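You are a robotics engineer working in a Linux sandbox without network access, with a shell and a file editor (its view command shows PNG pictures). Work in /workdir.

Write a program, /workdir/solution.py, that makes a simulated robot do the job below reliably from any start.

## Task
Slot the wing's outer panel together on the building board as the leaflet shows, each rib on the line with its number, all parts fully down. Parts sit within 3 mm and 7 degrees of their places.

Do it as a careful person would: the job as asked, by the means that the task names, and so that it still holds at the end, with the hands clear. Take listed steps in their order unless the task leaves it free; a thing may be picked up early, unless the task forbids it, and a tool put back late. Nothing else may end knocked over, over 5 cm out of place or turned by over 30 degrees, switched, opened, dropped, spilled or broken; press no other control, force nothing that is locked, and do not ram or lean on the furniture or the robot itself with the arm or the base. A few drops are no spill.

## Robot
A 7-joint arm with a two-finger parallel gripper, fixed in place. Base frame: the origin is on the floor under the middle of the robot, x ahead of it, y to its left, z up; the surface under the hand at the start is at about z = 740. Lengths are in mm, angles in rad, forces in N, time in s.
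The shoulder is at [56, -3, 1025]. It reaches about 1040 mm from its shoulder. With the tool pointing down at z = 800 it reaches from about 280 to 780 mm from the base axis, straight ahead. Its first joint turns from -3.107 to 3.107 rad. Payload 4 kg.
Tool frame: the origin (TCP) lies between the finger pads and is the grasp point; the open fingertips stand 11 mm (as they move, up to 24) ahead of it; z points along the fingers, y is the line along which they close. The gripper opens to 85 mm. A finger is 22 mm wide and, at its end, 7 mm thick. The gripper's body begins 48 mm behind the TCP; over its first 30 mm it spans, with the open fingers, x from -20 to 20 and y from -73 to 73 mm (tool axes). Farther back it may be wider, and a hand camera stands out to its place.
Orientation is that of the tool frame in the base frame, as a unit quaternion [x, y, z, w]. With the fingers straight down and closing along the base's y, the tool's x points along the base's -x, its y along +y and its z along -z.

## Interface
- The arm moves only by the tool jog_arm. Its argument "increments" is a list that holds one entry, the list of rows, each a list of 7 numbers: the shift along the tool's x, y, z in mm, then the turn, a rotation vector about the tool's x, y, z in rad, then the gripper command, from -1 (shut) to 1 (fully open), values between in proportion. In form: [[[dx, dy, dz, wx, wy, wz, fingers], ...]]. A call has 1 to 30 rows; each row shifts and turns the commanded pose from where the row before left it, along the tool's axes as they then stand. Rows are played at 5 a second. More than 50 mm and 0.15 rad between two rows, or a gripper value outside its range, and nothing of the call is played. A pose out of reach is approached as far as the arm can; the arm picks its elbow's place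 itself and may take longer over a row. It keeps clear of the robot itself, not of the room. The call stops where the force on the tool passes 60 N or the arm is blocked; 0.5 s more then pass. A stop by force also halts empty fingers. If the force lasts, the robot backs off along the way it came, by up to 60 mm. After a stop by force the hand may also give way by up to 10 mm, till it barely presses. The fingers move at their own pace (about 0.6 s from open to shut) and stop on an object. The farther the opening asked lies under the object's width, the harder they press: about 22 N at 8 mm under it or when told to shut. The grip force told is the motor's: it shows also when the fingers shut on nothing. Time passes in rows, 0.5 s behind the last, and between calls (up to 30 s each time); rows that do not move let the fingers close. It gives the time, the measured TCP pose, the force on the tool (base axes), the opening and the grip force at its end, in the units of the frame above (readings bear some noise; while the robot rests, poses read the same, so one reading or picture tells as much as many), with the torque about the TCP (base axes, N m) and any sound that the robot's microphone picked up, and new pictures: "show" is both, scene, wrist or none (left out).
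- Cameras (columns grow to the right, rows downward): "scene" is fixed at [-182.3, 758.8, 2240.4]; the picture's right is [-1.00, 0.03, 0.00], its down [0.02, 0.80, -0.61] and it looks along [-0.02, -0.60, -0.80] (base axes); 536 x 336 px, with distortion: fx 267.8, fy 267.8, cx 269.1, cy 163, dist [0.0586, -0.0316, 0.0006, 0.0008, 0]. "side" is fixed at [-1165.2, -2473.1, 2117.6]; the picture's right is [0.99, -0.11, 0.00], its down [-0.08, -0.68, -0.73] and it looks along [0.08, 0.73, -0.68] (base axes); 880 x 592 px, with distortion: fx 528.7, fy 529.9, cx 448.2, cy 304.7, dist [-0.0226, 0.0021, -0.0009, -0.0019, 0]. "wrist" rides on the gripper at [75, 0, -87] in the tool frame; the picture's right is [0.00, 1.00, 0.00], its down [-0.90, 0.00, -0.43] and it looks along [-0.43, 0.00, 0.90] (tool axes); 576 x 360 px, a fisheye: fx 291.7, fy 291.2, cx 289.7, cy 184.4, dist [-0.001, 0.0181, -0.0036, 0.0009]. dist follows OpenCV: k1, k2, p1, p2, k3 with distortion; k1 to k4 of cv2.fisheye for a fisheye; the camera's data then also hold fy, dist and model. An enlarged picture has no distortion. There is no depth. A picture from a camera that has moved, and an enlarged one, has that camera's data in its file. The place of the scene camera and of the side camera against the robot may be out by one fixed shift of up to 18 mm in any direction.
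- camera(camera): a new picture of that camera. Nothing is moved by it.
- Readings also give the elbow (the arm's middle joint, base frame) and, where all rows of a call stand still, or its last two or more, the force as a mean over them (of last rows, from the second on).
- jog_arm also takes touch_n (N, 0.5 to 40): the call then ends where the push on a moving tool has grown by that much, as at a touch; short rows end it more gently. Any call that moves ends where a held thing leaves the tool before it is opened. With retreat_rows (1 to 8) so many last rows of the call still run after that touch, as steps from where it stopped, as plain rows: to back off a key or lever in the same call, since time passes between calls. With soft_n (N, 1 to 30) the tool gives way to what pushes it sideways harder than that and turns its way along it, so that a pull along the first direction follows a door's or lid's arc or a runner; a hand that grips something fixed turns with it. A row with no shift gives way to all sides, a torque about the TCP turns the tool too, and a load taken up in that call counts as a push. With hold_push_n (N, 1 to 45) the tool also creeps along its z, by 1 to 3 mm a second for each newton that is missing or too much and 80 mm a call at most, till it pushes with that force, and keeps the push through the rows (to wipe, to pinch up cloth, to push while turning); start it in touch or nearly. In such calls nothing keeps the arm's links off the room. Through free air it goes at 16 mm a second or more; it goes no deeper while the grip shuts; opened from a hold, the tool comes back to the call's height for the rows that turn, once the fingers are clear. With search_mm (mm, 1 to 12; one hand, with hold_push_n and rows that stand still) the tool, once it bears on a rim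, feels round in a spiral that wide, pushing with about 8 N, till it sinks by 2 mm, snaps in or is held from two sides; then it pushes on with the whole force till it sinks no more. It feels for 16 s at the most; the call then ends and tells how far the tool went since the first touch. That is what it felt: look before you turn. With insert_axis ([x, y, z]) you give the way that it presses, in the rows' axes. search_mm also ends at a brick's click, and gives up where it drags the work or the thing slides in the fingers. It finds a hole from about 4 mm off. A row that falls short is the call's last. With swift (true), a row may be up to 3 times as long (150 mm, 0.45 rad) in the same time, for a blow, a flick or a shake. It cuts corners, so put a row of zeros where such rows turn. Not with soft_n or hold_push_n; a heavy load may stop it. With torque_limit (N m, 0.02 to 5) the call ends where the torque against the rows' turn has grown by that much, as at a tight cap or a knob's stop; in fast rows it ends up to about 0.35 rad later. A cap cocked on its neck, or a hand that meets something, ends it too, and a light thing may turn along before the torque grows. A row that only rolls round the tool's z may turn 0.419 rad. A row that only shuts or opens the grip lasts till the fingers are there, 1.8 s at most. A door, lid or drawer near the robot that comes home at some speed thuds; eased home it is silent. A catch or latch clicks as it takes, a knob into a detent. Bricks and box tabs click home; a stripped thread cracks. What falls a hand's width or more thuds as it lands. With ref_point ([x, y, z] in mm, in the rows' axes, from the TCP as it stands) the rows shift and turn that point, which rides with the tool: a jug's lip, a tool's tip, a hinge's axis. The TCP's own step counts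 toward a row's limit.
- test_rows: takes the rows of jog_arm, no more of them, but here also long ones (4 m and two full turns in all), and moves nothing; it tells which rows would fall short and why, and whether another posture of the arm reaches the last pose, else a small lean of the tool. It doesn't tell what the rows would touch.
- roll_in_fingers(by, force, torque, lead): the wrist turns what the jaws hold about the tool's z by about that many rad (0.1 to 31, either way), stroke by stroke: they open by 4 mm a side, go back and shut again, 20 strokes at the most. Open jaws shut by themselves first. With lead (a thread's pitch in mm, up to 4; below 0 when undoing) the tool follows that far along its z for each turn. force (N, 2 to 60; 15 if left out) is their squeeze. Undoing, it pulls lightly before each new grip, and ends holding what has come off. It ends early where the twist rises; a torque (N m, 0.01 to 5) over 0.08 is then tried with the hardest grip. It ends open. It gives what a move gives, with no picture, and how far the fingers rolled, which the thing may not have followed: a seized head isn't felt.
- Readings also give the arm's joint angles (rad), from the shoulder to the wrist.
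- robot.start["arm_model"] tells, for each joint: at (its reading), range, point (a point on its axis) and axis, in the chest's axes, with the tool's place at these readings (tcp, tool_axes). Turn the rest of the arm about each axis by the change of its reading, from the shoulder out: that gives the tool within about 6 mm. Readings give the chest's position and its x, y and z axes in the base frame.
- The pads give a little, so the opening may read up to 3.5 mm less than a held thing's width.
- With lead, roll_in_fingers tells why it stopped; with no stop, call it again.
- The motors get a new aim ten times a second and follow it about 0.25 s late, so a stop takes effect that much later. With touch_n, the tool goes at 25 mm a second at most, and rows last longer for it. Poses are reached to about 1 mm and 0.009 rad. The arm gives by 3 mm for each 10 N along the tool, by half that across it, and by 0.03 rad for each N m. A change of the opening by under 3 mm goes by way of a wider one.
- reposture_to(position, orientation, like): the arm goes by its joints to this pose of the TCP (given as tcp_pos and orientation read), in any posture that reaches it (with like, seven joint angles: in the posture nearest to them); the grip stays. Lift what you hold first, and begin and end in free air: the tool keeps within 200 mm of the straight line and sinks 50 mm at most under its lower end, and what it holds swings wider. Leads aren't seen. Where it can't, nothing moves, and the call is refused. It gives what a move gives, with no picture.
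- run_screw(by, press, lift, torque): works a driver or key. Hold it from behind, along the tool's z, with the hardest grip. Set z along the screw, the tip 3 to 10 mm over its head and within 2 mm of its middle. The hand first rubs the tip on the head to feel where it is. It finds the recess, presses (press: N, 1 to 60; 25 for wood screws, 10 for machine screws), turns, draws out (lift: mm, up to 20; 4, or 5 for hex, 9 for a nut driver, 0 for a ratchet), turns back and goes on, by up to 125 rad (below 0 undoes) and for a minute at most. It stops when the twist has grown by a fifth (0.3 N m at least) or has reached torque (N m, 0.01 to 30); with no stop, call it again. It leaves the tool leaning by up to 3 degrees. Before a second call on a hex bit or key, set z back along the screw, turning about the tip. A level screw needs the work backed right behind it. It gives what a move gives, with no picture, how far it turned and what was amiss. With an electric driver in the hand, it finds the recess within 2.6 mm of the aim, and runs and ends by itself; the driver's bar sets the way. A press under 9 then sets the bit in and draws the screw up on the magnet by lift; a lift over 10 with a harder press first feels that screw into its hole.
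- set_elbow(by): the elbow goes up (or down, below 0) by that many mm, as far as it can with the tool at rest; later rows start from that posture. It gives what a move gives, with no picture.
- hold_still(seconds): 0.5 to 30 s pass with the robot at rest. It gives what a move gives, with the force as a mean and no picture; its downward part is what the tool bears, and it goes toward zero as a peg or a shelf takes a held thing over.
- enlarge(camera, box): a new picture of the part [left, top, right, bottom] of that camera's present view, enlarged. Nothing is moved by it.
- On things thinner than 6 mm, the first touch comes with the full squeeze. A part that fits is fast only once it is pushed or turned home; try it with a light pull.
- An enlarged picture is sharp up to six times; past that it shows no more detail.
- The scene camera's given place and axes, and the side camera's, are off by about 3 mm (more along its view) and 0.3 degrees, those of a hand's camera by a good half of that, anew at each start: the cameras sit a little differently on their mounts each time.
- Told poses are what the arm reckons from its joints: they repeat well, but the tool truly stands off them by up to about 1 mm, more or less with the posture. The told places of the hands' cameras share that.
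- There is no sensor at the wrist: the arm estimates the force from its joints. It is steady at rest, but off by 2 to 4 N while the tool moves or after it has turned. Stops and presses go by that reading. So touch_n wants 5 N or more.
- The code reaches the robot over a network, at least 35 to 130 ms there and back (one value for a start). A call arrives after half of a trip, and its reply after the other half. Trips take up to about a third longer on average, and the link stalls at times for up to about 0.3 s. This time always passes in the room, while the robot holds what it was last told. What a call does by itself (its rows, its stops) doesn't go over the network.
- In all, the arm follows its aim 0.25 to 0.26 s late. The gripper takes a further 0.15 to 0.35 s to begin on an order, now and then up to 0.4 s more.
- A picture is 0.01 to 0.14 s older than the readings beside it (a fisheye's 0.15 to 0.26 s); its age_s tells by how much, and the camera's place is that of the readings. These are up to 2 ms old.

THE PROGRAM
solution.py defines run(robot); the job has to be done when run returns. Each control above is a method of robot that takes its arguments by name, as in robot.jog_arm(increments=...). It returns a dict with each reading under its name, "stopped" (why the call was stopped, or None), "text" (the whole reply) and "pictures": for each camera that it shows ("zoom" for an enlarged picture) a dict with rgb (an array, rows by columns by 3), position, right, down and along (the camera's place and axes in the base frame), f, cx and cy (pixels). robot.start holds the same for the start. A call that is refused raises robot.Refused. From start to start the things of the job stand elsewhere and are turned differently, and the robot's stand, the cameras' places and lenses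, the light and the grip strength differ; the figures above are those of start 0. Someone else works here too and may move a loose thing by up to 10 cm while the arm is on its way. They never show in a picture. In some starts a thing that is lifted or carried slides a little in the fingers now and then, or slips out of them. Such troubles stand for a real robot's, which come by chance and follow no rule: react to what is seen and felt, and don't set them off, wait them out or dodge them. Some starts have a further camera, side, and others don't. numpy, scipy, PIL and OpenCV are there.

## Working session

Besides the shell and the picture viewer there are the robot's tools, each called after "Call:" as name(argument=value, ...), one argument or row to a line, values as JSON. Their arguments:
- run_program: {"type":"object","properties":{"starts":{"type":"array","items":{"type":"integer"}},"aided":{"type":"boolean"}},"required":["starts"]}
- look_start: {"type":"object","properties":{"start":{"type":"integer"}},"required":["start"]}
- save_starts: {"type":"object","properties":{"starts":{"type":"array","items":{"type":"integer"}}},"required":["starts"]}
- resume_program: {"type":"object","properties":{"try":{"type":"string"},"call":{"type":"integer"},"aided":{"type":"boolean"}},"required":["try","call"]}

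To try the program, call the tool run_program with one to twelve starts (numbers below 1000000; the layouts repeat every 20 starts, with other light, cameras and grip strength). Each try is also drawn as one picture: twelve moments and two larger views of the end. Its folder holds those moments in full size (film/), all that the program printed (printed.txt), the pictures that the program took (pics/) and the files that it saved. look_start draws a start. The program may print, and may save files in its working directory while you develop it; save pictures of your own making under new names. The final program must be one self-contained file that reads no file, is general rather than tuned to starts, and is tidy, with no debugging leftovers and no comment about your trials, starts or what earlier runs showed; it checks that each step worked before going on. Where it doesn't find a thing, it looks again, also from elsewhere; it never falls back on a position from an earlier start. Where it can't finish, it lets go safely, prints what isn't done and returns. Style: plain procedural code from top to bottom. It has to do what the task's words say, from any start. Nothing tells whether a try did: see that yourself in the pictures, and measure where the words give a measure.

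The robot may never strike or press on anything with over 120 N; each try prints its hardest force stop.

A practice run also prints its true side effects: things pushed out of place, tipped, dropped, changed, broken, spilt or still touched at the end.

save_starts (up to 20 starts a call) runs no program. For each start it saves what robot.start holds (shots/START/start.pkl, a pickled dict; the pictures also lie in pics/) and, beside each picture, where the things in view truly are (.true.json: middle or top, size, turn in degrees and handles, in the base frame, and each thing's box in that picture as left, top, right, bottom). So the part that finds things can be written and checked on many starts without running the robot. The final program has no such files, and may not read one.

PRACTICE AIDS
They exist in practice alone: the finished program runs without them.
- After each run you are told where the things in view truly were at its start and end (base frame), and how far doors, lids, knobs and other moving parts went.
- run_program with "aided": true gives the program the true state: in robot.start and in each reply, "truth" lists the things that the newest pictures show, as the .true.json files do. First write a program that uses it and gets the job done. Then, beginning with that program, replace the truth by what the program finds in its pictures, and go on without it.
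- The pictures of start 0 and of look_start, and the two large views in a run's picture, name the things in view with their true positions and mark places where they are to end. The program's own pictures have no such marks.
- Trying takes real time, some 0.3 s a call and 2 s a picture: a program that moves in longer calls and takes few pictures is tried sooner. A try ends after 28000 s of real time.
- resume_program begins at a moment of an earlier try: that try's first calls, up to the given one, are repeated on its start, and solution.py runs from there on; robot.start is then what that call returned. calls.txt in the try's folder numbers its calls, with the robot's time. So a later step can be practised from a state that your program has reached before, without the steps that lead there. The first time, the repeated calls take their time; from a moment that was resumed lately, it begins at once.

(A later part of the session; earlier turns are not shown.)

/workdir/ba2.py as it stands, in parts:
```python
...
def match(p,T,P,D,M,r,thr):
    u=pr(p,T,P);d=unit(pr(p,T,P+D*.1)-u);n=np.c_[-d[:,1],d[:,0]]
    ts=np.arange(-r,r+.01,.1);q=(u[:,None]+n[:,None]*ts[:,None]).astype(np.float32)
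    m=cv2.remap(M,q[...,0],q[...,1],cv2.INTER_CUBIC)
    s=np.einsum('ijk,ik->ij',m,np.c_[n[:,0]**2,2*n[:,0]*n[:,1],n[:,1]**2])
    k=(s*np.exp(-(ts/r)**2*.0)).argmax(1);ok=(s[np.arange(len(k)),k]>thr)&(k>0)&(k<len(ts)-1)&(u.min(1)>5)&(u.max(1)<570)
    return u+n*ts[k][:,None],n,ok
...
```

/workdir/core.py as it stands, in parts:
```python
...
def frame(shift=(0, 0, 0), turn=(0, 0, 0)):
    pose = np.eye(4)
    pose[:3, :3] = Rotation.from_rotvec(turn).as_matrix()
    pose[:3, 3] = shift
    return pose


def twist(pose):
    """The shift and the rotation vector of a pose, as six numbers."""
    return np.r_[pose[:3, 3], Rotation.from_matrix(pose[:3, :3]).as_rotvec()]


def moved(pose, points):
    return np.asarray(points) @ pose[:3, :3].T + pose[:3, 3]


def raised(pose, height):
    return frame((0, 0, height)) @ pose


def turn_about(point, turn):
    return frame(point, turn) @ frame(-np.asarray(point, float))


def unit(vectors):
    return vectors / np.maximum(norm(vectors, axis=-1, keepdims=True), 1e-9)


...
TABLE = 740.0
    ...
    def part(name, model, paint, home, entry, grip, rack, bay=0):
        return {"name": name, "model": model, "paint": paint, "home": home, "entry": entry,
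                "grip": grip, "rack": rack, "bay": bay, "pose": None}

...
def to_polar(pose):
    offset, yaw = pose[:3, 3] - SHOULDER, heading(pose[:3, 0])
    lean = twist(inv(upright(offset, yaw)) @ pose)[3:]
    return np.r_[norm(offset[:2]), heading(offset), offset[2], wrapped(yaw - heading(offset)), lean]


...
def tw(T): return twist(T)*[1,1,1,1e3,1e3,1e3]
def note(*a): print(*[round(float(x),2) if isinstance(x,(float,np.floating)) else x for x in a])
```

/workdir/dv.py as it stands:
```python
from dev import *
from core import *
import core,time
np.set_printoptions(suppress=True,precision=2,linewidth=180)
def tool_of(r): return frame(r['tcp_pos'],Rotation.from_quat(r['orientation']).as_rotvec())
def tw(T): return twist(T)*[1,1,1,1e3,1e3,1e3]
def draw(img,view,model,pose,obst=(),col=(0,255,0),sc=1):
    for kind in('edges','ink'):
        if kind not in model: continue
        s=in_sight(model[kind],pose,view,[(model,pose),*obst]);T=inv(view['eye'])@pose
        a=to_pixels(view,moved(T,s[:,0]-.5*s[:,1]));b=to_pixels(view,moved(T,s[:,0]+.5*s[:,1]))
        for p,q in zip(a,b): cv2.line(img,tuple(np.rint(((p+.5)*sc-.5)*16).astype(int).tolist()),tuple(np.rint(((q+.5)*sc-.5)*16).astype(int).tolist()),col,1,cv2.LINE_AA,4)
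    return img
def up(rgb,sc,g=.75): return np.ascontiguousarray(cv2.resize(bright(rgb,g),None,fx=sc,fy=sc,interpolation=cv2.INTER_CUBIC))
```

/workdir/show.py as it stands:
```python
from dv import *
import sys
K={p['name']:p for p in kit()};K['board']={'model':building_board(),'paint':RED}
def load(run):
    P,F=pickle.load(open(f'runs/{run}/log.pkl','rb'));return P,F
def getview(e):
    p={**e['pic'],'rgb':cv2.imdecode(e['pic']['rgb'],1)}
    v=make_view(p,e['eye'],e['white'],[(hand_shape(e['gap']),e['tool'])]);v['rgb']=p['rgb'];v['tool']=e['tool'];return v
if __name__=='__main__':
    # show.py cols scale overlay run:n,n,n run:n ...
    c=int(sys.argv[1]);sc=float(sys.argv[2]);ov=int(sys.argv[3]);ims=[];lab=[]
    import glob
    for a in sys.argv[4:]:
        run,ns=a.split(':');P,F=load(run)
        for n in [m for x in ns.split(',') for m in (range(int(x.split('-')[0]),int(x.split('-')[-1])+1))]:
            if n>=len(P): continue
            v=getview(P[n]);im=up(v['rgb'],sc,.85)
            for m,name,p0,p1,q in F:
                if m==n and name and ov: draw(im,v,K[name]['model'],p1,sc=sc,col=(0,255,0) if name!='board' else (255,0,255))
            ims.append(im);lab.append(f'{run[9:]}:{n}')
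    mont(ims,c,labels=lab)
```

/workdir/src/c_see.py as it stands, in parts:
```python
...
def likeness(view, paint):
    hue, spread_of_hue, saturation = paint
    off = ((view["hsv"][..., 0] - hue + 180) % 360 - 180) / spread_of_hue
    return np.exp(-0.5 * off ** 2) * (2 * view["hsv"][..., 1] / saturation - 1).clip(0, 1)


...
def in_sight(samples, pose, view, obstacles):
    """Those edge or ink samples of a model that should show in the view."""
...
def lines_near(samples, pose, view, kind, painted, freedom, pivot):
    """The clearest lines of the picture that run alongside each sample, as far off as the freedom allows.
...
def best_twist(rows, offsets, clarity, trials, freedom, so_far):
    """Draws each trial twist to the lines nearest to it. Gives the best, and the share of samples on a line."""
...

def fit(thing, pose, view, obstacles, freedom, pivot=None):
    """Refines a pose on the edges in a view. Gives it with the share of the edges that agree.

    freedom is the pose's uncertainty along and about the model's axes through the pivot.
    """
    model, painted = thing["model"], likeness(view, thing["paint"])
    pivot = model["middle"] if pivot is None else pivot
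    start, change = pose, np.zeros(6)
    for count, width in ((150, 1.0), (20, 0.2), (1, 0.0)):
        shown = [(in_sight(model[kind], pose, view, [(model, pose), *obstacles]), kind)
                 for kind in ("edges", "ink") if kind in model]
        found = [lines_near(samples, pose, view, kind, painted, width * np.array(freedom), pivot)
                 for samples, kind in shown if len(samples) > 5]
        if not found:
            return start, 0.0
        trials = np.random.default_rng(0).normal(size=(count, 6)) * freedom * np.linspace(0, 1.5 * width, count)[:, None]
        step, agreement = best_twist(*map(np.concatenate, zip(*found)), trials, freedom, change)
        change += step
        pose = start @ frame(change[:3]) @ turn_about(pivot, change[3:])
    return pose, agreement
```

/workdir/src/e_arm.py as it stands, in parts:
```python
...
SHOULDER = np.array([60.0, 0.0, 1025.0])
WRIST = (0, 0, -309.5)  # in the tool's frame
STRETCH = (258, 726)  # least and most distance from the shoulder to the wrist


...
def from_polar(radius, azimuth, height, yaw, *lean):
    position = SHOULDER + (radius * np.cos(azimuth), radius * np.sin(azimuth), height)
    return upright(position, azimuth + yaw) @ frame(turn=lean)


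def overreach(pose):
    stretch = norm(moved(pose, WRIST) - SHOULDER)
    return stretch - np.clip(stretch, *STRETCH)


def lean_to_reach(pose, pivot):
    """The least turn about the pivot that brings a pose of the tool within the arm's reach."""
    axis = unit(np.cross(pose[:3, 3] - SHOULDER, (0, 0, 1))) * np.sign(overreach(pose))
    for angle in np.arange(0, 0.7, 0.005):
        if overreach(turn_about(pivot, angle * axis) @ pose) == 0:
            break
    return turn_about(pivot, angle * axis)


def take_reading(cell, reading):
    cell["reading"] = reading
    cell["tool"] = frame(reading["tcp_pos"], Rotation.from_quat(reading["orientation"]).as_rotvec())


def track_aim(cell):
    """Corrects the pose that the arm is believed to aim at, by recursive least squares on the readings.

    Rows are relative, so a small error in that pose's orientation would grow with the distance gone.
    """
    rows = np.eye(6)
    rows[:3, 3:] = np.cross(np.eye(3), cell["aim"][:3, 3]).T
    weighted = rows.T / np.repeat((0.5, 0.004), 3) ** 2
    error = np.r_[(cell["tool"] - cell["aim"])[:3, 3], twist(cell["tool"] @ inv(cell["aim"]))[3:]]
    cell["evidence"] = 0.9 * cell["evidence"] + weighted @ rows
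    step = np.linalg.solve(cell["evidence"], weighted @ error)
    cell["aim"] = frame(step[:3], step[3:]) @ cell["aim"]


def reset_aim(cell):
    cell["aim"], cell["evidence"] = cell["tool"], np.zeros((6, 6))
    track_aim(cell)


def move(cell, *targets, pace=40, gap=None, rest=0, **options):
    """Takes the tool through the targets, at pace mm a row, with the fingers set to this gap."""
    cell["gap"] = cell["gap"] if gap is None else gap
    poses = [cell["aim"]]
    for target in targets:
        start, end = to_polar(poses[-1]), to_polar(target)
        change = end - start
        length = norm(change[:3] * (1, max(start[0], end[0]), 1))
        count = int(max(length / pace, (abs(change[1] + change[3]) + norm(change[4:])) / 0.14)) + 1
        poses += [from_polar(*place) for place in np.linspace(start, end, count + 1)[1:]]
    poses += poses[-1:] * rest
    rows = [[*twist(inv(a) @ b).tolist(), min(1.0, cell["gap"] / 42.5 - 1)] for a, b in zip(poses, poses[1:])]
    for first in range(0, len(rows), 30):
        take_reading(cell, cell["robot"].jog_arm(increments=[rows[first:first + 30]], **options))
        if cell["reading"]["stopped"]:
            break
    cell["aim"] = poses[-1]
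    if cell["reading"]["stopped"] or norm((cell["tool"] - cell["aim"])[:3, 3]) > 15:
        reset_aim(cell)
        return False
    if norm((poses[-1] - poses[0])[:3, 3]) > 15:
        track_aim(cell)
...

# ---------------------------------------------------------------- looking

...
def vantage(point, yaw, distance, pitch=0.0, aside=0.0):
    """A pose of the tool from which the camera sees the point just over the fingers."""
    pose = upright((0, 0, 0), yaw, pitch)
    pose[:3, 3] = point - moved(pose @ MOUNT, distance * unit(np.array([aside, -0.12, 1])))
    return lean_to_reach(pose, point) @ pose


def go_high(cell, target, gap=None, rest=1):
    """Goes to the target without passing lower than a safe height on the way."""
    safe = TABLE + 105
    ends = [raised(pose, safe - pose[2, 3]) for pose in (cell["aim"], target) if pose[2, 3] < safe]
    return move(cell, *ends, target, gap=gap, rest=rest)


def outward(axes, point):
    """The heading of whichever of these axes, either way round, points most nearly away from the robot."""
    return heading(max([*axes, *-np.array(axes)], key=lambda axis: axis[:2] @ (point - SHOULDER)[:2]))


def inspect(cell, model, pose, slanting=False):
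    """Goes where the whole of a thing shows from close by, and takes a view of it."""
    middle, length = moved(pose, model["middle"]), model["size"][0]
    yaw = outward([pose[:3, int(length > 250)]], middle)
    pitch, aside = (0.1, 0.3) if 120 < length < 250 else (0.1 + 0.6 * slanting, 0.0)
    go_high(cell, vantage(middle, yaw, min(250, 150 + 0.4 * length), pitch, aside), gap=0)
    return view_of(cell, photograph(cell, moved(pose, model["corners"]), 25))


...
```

View /workdir/pics/a.png

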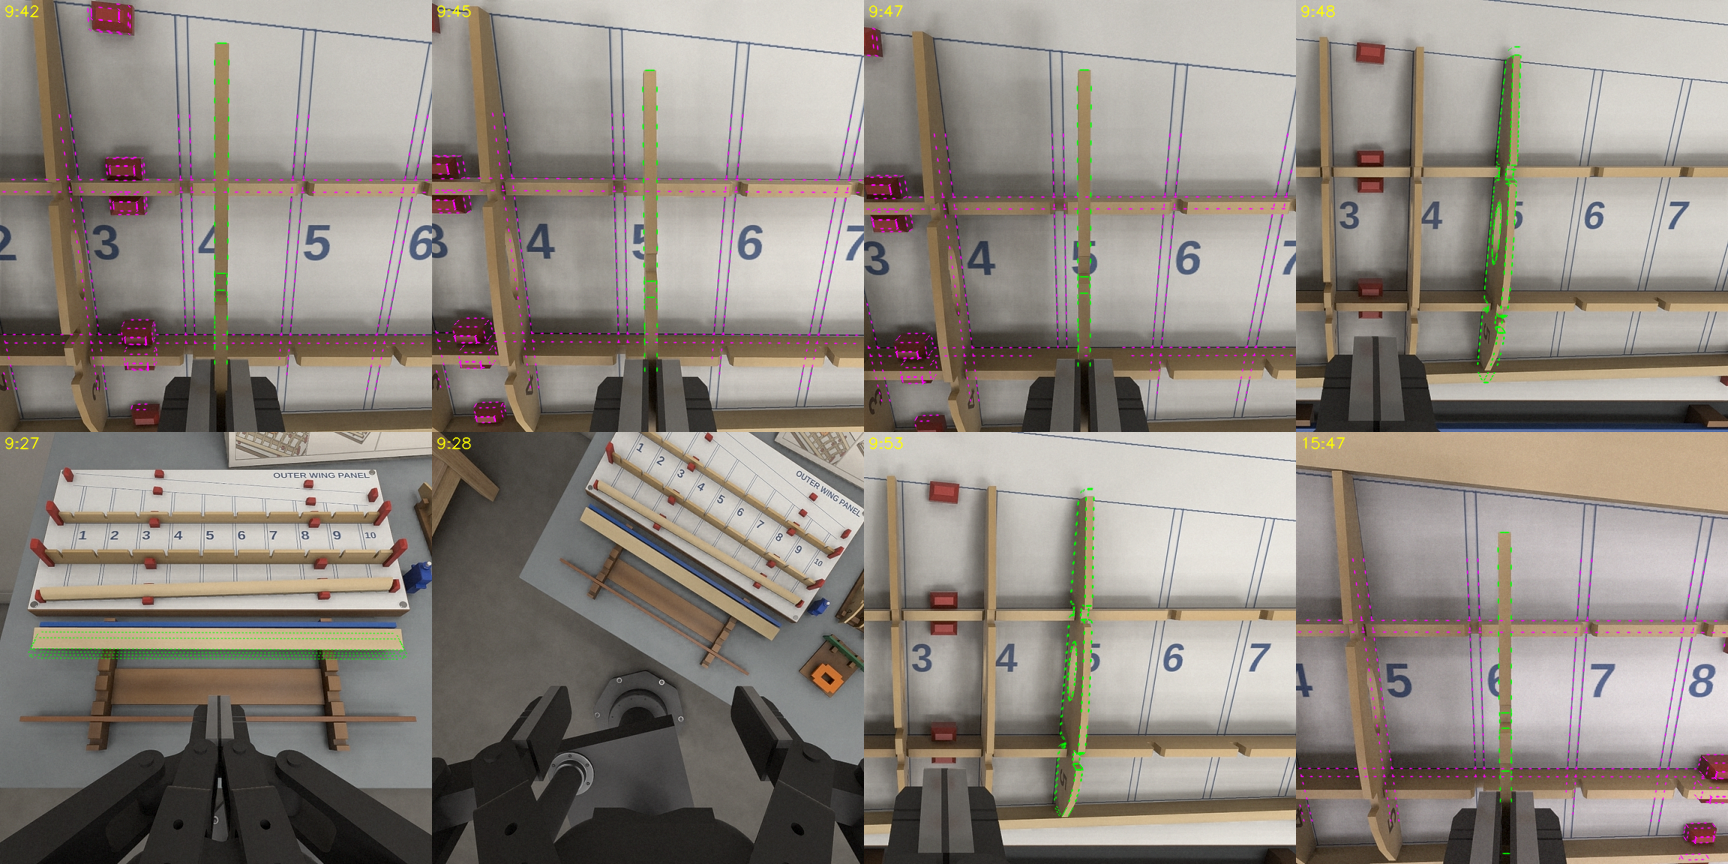

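```bash
cd /workdir && cat > m6.py <<'E'
import re,glob,sys,numpy as np
S={}
for d in sorted(glob.glob(f'runs/{sys.argv[1]}_*')):
    if d.endswith(('011_start19','011_start9')): continue
    downs=[]
    for l in open(d+'/notes.txt'):
        m=re.match(r'\[(\d+)\] held (.*?) \[(.*)\]',l)
        if m: held=[float(x) for x in m[3].split()];downs=[]
        m=re.match(r'\[(\d+)\]  down \S+ \[(.*?)\]',l)
        if m: downs.append([float(x) for x in m[2].split()])
        m=re.match(r'\[(\d+)\] seated (.*) (\S+)',l)
        if m:
            S.setdefault(m[2][:3] if 'rib' in m[2] else m[2],[]).append([held[0],held[2],downs[0][0],downs[0][1],float(m[3]),len(downs)>1])
            if len(downs)>1 and float(m[3])<1.3: print(d[9:],m[2],'held',held[0],held[2],'at',downs[0][:2],'yaw',downs[0][5],[-x[2] for x in downs])
np.set_printoptions(precision=2,suppress=True)
for k,v in S.items(): print(k.ljust(14),np.mean(v,0),np.std(v,0)[:5])
E
python3 m6.py 011; python3 show.py 3 0.8 1 011_start9:31,74,77
```

```text
start11 rib 5 held -0.1 0.5 at [1.5, -0.1] yaw 2.1 [9.0, 9.2, 7.9, 8.2, 8.0, 7.9, 7.8, 8.0, 7.8, 9.5, 0.2]
start11 rib 6 held -0.4 0.1 at [0.7, -0.0] yaw 5.6 [8.3, 8.4, 0.3]
start11 rib 10 held -0.1 0.3 at [0.7, 0.4] yaw 0.3 [8.0, 8.7, 7.5, 8.0, 7.5, 0.3]
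start11 servo tray held -0.5 -0.1 at [0.7, 0.8] yaw -0.3 [3.7, 3.5, 3.5, 3.6, 0.1]
start14 rib 1 held 0.4 0.2 at [0.9, -0.0] yaw -0.8 [11.9, -0.3]
start14 servo tray held 0.6 -0.0 at [0.1, -1.0] yaw -1.2 [4.0, 3.7, 3.8, 0.3]
start16 servo tray held 0.3 0.1 at [0.6, 0.7] yaw 0.6 [3.5, 3.5, 3.6, 3.7, 0.4]
start17 rib 7 held -0.3 -1.2 at [0.6, 0.1] yaw 2.5 [1.6, 1.6, 1.6, 1.3]
start17 brace held 0.5 0.1 at [-0.1, 0.9] yaw 6.4 [10.0, 0.4]
start18 main spar held 1.5 -0.3 at [-0.1, 0.5] yaw -1.6 [13.5, 14.0, -1.0]
start18 rib 1 held 0.9 0.6 at [0.5, 0.0] yaw 0.6 [8.6, 0.6]
start21 rib 1 held 0.8 0.6 at [0.8, 0.8] yaw 2.4 [7.8, -0.0]
start27 rib 1 held -0.8 -0.2 at [0.0, -0.3] yaw -2.6 [3.4, 3.6, 3.6, 3.6, 3.6, 3.5, 3.5, 3.5, 3.4, 3.3, -0.1]
start27 rib 3 held -0.7 -0.1 at [0.3, -0.0] yaw -0.9 [7.4, 9.1, -0.4]
start27 rib 5 held -0.6 -0.1 at [1.7, 0.2] yaw -0.6 [7.6, 8.4, 7.0, -0.3]
start27 rib 6 held -0.9 0.3 at [0.3, -0.3] yaw -1.0 [8.4, 8.9, 7.5, 8.1, 8.0, 0.0]
start27 rib 9 held -0.9 -0.3 at [0.5, 0.2] yaw -1.7 [7.6, 8.8, -0.2]
start27 rib 10 held -0.7 0.1 at [1.0, 0.1] yaw 0.8 [8.6, 9.0, 9.1, 8.7, 8.6, 8.2, 8.5, 8.6, 8.5, 9.3, 0.2]
start27 brace held -0.2 0.3 at [-0.7, -0.6] yaw 2.3 [10.0, 10.1, 10.1, 0.3]
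start27 servo tray held 0.6 0.0 at [0.0, 0.6] yaw 3.4 [8.6, 3.4, 3.3, 3.8, 0.3]
start28 rib 2 held 1.1 0.2 at [1.8, 0.5] yaw 0.8 [7.6, -0.4]
start28 brace held -0.3 0.1 at [0.4, 0.9] yaw 2.7 [1.7, 1.6, 0.6]
main spar      [0.34 0.05 0.05 0.22 0.01 0.1 ] [0.65 0.39 0.22 0.3  0.48]
rear spar      [ 0.59 -0.02  0.14  0.28 -0.24  0.  ] [0.64 0.47 0.36 0.39 0.51]
leading edge   [ 0.    0.02  0.07  0.29 -0.18  0.  ] [0.   0.17 0.21 0.35 0.19]
trailing edge  [ 0.   -0.01 -0.13  0.11 -0.18  0.  ] [0.   0.2  0.36 0.38 0.66]
rib            [ 0.16  0.02  0.49 -0.07  0.17  0.22] [0.56 0.35 0.37 0.31 0.75]
brace          [0.   0.14 0.19 0.25 0.46 0.3 ] [0.42 0.08 0.5  0.58 0.33]
servo tray     [0.09 0.1  0.1  0.26 0.27 0.4 ] [0.54 0.23 0.43 0.52 0.12]
servo          [0.11 0.15 0.18 0.27 0.12 0.  ] [0.72 0.28 0.36 0.6  0.33]
top spar       [ 0.    0.22  0.25  0.36 -0.05  0.  ] [0.   0.07 0.29 0.15 0.22]
thin spar cap  [  0.     0.44  -3.51 -33.77  26.81   0.25] [ 0.    0.17  9.75 63.42 47.5 ]
```

View /workdir/pics/a.png

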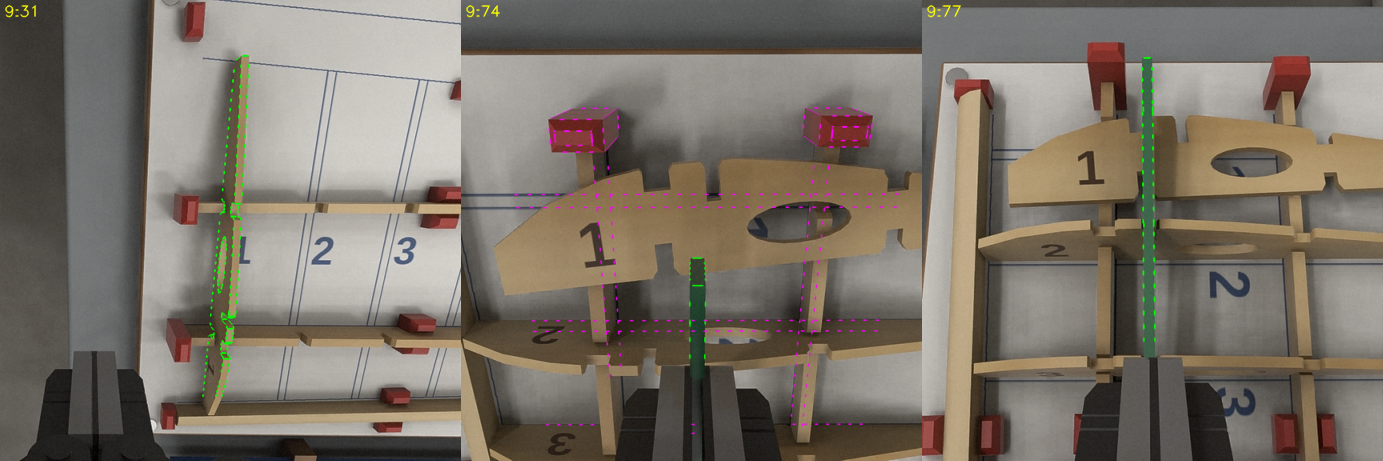

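```bash
cd /workdir && python3 - <<'E'
from dv import *
for r in ('012_start11','012_start19'):
    R=pickle.load(open(f'runs/{r}/read.pkl','rb'));seq=[]
    for a,b in zip(R,R[1:]):
        dz=b[1][2,3]-a[1][2,3]
        if -6<dz<-1.5 and b[3]<25: seq=(seq or [a])+[b]
        else:
            if len(seq)>2:
                p=np.array([to_polar(s[1]) for s in seq]);print(r[4:],'rad',(p[:,0]-p[0,0]).round(1),'tan',((p[:,1]-p[0,1])*p[0,0]).round(1),'yaw',((p[:,1]+p[:,3]-p[0,1]-p[0,3])*1e3).round(0),'F',[s[4][2] for s in seq][-3:])
            seq=[]
E
```

```text
start11 rad [ 0.  -0.3  0.5  0.7  0.4  0.2  0.2 -0.1] tan [ 0.  -0.6 -1.  -1.  -0.8 -0.8 -0.4 -0.6] yaw [ 0.  0. -0.  0.  0.  0. -2. -2.] F [-0.9, -0.5, -1.2]
start11 rad [ 0.  -0.5 -0.4 -0.2 -0.3 -0.4 -0.8] tan [ 0.  -0.4 -0.5 -0.3 -0.6 -0.5 -0.6] yaw [ 0.  0.  0.  0.  0.  0. -0.] F [0.6, 0.6, -0.5]
start11 rad [0.  0.4 0.4 0.5] tan [0.  0.1 0.3 0. ] yaw [ 0.  0. -0. -0.] F [-1.1, -1.3, 0.0]
start19 rad [ 0.  -0.  -0.5  0.1 -0.2 -0.3 -0.4 -0.2] tan [ 0.  -0.1 -0.1  0.  -0.4 -0.1  0.2  0.2] yaw [ 0. -0.  0.  0.  0.  0. -1. -1.] F [-2.4, -0.6, -0.3]
start19 rad [ 0.  -0.1 -0.3 -0.6 -0.3 -0.3 -0.2 -0.3] tan [ 0.   0.2  0.3 -0.1  0.1  0.  -0.  -0.3] yaw [0. 0. 0. 1. 1. 1. 1. 1.] F [0.8, 3.2, 6.8]
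start19 rad [ 0.  -0.  -0.5 -0.6] tan [0.  0.1 0.4 0.2] yaw [ 0. -0. -0.  3.] F [-0.9, 0.0, -0.4]
```

```bash
cd /workdir && python3 - <<'E'
import re
s=open('src/c_see.py').read()
a=s.index('def fit(')
s=s[:a]+'''def fit(thing, pose, views, obstacles, freedom, pivot=None):
    """Refines a pose on the edges in the views. Gives it with the share of the edges that agree.

    freedom is the pose's uncertainty along and about the model's axes through the pivot.
    """
    model, paints = thing["model"], [likeness(view, thing["paint"]) for view in views]
    pivot = model["middle"] if pivot is None else pivot
    start, change = pose, np.zeros(6)
    for count, width in ((150, 1.0), (20, 0.2), (1, 0.0)):
        found = []
        for (view, painted), kind in itertools.product(zip(views, paints), sorted({"edges", "ink"} & set(model))):
            samples = in_sight(model[kind], pose, view, [(model, pose), *obstacles])
            if len(samples) > 5:
                found.append(lines_near(samples, pose, view, kind, painted, width * np.array(freedom), pivot))
        if not found:
            return start, 0.0
        trials = np.random.default_rng(0).normal(size=(count, 6)) * freedom * np.linspace(0, 1.5 * width, count)[:, None]
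        step, agreement = best_twist(*map(np.concatenate, zip(*found)), trials, freedom, change)
        change += step
        pose = start @ frame(change[:3]) @ turn_about(pivot, change[3:])
    return pose, agreement


def best_fit(thing, poses, *how):
    """The best of the fits from several poses, of which the first is the likeliest."""
    fits = [fit(thing, pose, *how) for pose in poses]
    best = max(fits, key=lambda result: result[1])
    return best if best[1] > fits[0][1] + 0.05 else fits[0]
'''
open('src/c_see.py','w').write(s)

s=open('src/e_arm.py').read()
s=s.replace('''STRETCH = (258, 726)  # least and most distance from the shoulder to the wrist
''','''UPPER_ARM, FOREARM = 420.8, 314.3
STRETCH = (258, 724)  # least and most distance from the shoulder to the wrist
LEAST_BEND = 0.35  # a straighter wrist may flip over
''')
a=s.index('def overreach');b=s.index('def lean_to_reach')
s=s[:a]+'''def overreach(pose):
    """By how much a pose of the tool puts the wrist too far from the shoulder, or (below 0) too near."""
    arm = moved(pose, WRIST) - SHOULDER
    stretch = np.clip(norm(arm), *STRETCH)
    slope = np.arccos((stretch ** 2 + FOREARM ** 2 - UPPER_ARM ** 2) / (2 * stretch * FOREARM)) - np.arcsin(unit(arm)[2])
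    bend = np.arccos(pose[:2, 2] @ unit(arm[:2])) - slope
    return norm(arm) - stretch + 200 * min(0, bend - LEAST_BEND)


'''+s[b:]
s=s.replace('''def take_reading(''','''def reachable(pose):
    return lean_to_reach(pose, pose[:3, 3]) @ pose


def take_reading(''')
a=s.index('def track_aim');b=s.index('# ---------------------------------------------------------------- looking')
s=s[:a]+'''def track_aim(cell):
    """Corrects the pose that the arm is believed to aim at, by recursive least squares on the readings.

    Rows are relative, so a small error in that pose's orientation would grow with the distance gone.
    Gives False if the reading is too far off to be such an error.
    """
    rows, noise = np.eye(6), np.diag(np.repeat((0.5, 0.004), 3) ** 2)
    rows[:3, 3:] = np.cross(np.eye(3), cell["aim"][:3, 3]).T
    error = np.r_[(cell["tool"] - cell["aim"])[:3, 3], twist(cell["tool"] @ inv(cell["aim"]))[3:]]
    cell["evidence"] = 0.9 * cell["evidence"] + rows.T @ inv(noise) @ rows
    step = np.linalg.solve(cell["evidence"], rows.T @ inv(noise) @ error)
    cell["aim"] = frame(step[:3], step[3:]) @ cell["aim"]
    return error @ inv(noise) @ (error - rows @ step) < 50


def reset_aim(cell):
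    cell["aim"], cell["evidence"] = cell["tool"], np.zeros((6, 6))
    track_aim(cell)


def play(cell, poses, gap=None, rest=0, **options):
    """Takes the tool through the poses, one a row, with the fingers set to this gap. True if it got there."""
    cell["gap"] = cell["gap"] if gap is None else gap
    poses = [cell["aim"], *poses]
    poses += poses[-1:] * rest
    rows = [[*twist(inv(a) @ b).tolist(), min(1.0, cell["gap"] / 42.5 - 1)] for a, b in zip(poses, poses[1:])]
    for first in range(0, len(rows), 30):
        take_reading(cell, cell["robot"].jog_arm(increments=[rows[first:first + 30]], **options))
        if cell["reading"]["stopped"]:
            break
    cell["aim"] = poses[-1]
    arrived = not cell["reading"]["stopped"] and norm((cell["tool"] - cell["aim"])[:3, 3]) < 10
    if arrived and norm((poses[-1] - poses[0])[:3, 3]) > 15:
        arrived = track_aim(cell)
    if not arrived:
        note("SHORT", tw(inv(cell["aim"]) @ cell["tool"]))
        reset_aim(cell)
    return arrived


def move(cell, *targets, pace=40, **options):
    """Goes through the targets in arcs round the robot, at pace mm a row."""
    poses = []
    for start, end in itertools.pairwise(map(to_polar, [cell["aim"], *targets])):
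        change = end - start
        length = norm(change[:3] * (1, max(start[0], end[0]), 1))
        count = int(max(length / pace, (abs(change[1] + change[3]) + norm(change[4:])) / 0.14)) + 1
        poses += [from_polar(*place) for place in np.linspace(start, end, count + 1)[1:]]
    return play(cell, poses, **options)


def go_high(cell, target, gap=None):
    """Goes to the target without passing lower than a safe height on the way."""
    safe = TABLE + 105
    ends = [reachable(raised(pose, safe - pose[2, 3])) for pose in (cell["aim"], target) if pose[2, 3] < safe]
    return move(cell, *ends, target, gap=gap, rest=1)


def tidy_posture(cell, limit=0.8):
    """Brings the elbow back over the line from the shoulder to the hand, if it has wandered off."""
    joints, azimuth = cell["reading"]["joint angles"], float(to_polar(cell["aim"])[1])
    if abs(joints[2]) < limit and joints[5] > 0:
        return
    pose = from_polar(480, azimuth, TABLE + 220 - SHOULDER[2], 0, 0, 0, 0)
    go_high(cell, pose)
    try:
        take_reading(cell, cell["robot"].reposture_to(
            position=pose[:3, 3].tolist(), orientation=Rotation.from_matrix(pose[:3, :3]).as_quat().tolist(),
            like=[azimuth, 0.48, 0, 1.52, 0, 1.14, 0]))
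        reset_aim(cell)
    except cell["robot"].Refused:
        note("refused")


'''+s[b:]
a=s.index('def go_high(cell, target, gap=None, rest=1)');b=s.index('def outward')
s=s[:a]+s[b:]
s=s.replace('def inspect(cell, model, pose, slanting=False):','def inspect(cell, model, pose):').replace('''    pitch, aside = (0.1, 0.3) if 120 < length < 250 else (0.1 + 0.6 * slanting, 0.0)
    go_high(cell, vantage(middle, yaw, min(250, 150 + 0.4 * length), pitch, aside), gap=0)''','''    go_high(cell, vantage(middle, yaw, min(250, 150 + 0.4 * length), 0.1, 0.3 * (100 < length < 250)), gap=0)''')
open('src/e_arm.py','w').write(s)
s=open('src/f_find.py').read()
s=re.sub(r'fit\((\w+), (\w+), view,',r'fit(\1, \2, [view],',s)
open('src/f_find.py','w').write(s)
E
./build.sh; cat > m7.py <<'E'
from show import *
import re,sys
from multiprocessing import Pool
def one(run):
    P,F=load(run);o=[];tags={};felt={}
    for l in open(f'runs/{run}/notes.txt'):
        m=re.match(r'\[(\d+)\] (held) ',l)
        if m: tags[int(m[1])]=m[2]
        m=re.match(r'\[(\d+)\] seated .* (\S+)',l)
        if m: felt[int(m[1])]=float(m[2])
    for n,name,p0,p1,q in F:
        if n not in tags or name in(None,'board') or n>80: continue
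        v=getview(P[n]);part=K[name];w,x,z=part['grip'];G=frame((x,0,z))
        top=part['model']['corners'][:,2].max()
        p2,q2=best_fit(part,[p0@frame((0,0,-d)) for d in np.arange(0,top-z-1,3)],[v],[],eval(sys.argv[1]),(x,0,z))
        t=tw(inv(p0@G)@p2@G);old=tw(inv(p0@G)@p1@G)
        o.append((run,n,name,t,q2,felt.get(n,0)-old[2]+t[2],felt.get(n,0)))
    return o
cv2.setNumThreads(1)
R=sum(Pool(2).map(one,[f'011_start{s}' for s in(9,11,13,14,15,16,17,21,27,28)]),[])
for r in R:
    if (abs(r[3][2])>1.5 or abs(r[5])>1.6) and not(r[0]=='011_start9' and r[1]>48): print(r[0][9:],r[1],r[2],r[3][[0,2,4]].round(1),round(r[4],2),'felt new/old',round(r[5],1),r[6])
for name in ['main','rear','lead','trail','rib','brace','servo tray','servo$','top','thin']:
    r=[x for x in R if re.match(name,x[2]) and abs(x[6])<1.3]
    print(name.ljust(10),np.mean([x[3][[0,2]] for x in r],0),np.std([x[3][[0,2]] for x in r],0),'felt',np.mean([x[5:] for x in r],0),np.std([x[5:] for x in r],0),round(min(x[4] for x in r),2))
E
time OMP_NUM_THREADS=1 python3 m7.py "(0.8,.3,1,.01,.003,.005)"
```

```text
9 20 rear spar [ 0.3 -6.   0.1] 0.83 felt new/old -5.3 0.3
9 30 rib 1 [-1.3 -4.7 -0.8] 0.94 felt new/old -4.1 0.8
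9 37 rib 3 [-0.3 -5.2 -0.4] 0.81 felt new/old -3.1 1.96
9 38 rib 3 [-0.7  0.2 -0. ] 0.88 felt new/old 2.2 2.21
9 39 rib 3 [-0.3 -2.3 -0.2] 0.94 felt new/old -0.8 1.29
9 45 rib 5 [-1.8  0.4 -0.2] 0.86 felt new/old 15.8 15.71
9 46 rib 5 [-1.8  1.4 -0.9] 0.85 felt new/old 16.5 16.07
9 47 rib 5 [ -0.3 -14.8   0.3] 0.97 felt new/old -0.0 13.55
11 30 rib 1 [-0.1 -1.4 -1.6] 0.99 felt new/old -1.6 -0.52
11 39 rib 4 [-0.5 -1.8  1.1] 0.99 felt new/old -0.1 0.38
11 69 top spar [ 0.  -2.8 -0.1] 1.0 felt new/old -3.2 -0.11
14 70 top spar [ 0.  -1.8  0.7] 1.0 felt new/old -2.2 -0.35
15 16 main spar [ 0.7 -1.3  0.8] 0.87 felt new/old -1.6 0.22
15 43 rib 5 [ 0.6 -2.8 -0.1] 0.95 felt new/old -0.1 1.82
15 47 rib 6 [ 0.2 -4.   1. ] 0.88 felt new/old -0.4 3.39
15 48 rib 6 [ 0.3 -3.5 -0.9] 0.94 felt new/old -0.0 2.85
15 49 rib 6 [ 0.3 -3.2 -0.1] 0.91 felt new/old -0.1 2.88
15 58 rib 9 [ 0.2 -3.3  0.4] 0.95 felt new/old -1.0 2.22
15 59 rib 9 [ 0.2  0.2 -0.1] 0.9 felt new/old 2.4 1.65
15 60 rib 9 [ 0.3  0.2 -0. ] 0.85 felt new/old 2.3 2.29
15 66 brace [ 0.7 -2.4  0.6] 1.0 felt new/old -2.0 0.5
16 72 thin spar cap [ 0.  -1.6  0.7] 1.0 felt new/old -1.6 0.46
17 19 rear spar [-0.  -5.9  0. ] 0.87 felt new/old -5.9 -0.41
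17 47 rib 7 [-0.3 -2.8  0.9] 0.87 felt new/old -0.3 1.26
21 22 leading edge [-0.  -3.5  1.2] 0.98 felt new/old -3.4 0.02
27 68 top spar [ 0.  -2.   0.6] 1.0 felt new/old -2.5 -0.23
28 19 rear spar [ 1.4 -1.4  0.8] 0.87 felt new/old -1.9 -0.42
28 31 rib 2 [ 0.3 -8.9 -0.1] 0.85 felt new/old -9.4 -0.32
main       [ 0.36 -0.37] [0.53 0.79] felt [-0.38  0.05] [0.81 0.41] 0.75
rear       [ 0.54 -1.28] [0.52 2.39] felt [-1.38 -0.24] [2.23 0.51] 0.76
lead       [-0.  -0.5] [0.   1.09] felt [-0.7  -0.21] [0.97 0.22] 0.93
trail      [-0.    0.04] [0.   0.15] felt [-0.19 -0.28] [0.62 0.62] 1.0
rib        [ 0.   -0.29] [0.54 1.21] felt [-0.28 -0.03] [1.15 0.4 ] 0.78
brace      [ 0.15 -0.07] [0.37 0.82] felt [0.21 0.43] [0.84 0.33] 0.91
servo tray [0.19 0.03] [0.47 0.16] felt [0.24 0.25] [0.12 0.11] 0.95
servo$     [0.25 0.33] [0.36 0.25] felt [0.29 0.11] [0.44 0.35] 0.5
top        [-0.   -0.49] [0.   1.14] felt [-0.79 -0.08] [1.25 0.21] 0.96
thin       [-0.    0.17] [0.   0.63] felt [-0.01  0.18] [0.61 0.3 ] 0.93
real	0m33.932s
user	0m55.441s
sys	0m1.034s
```

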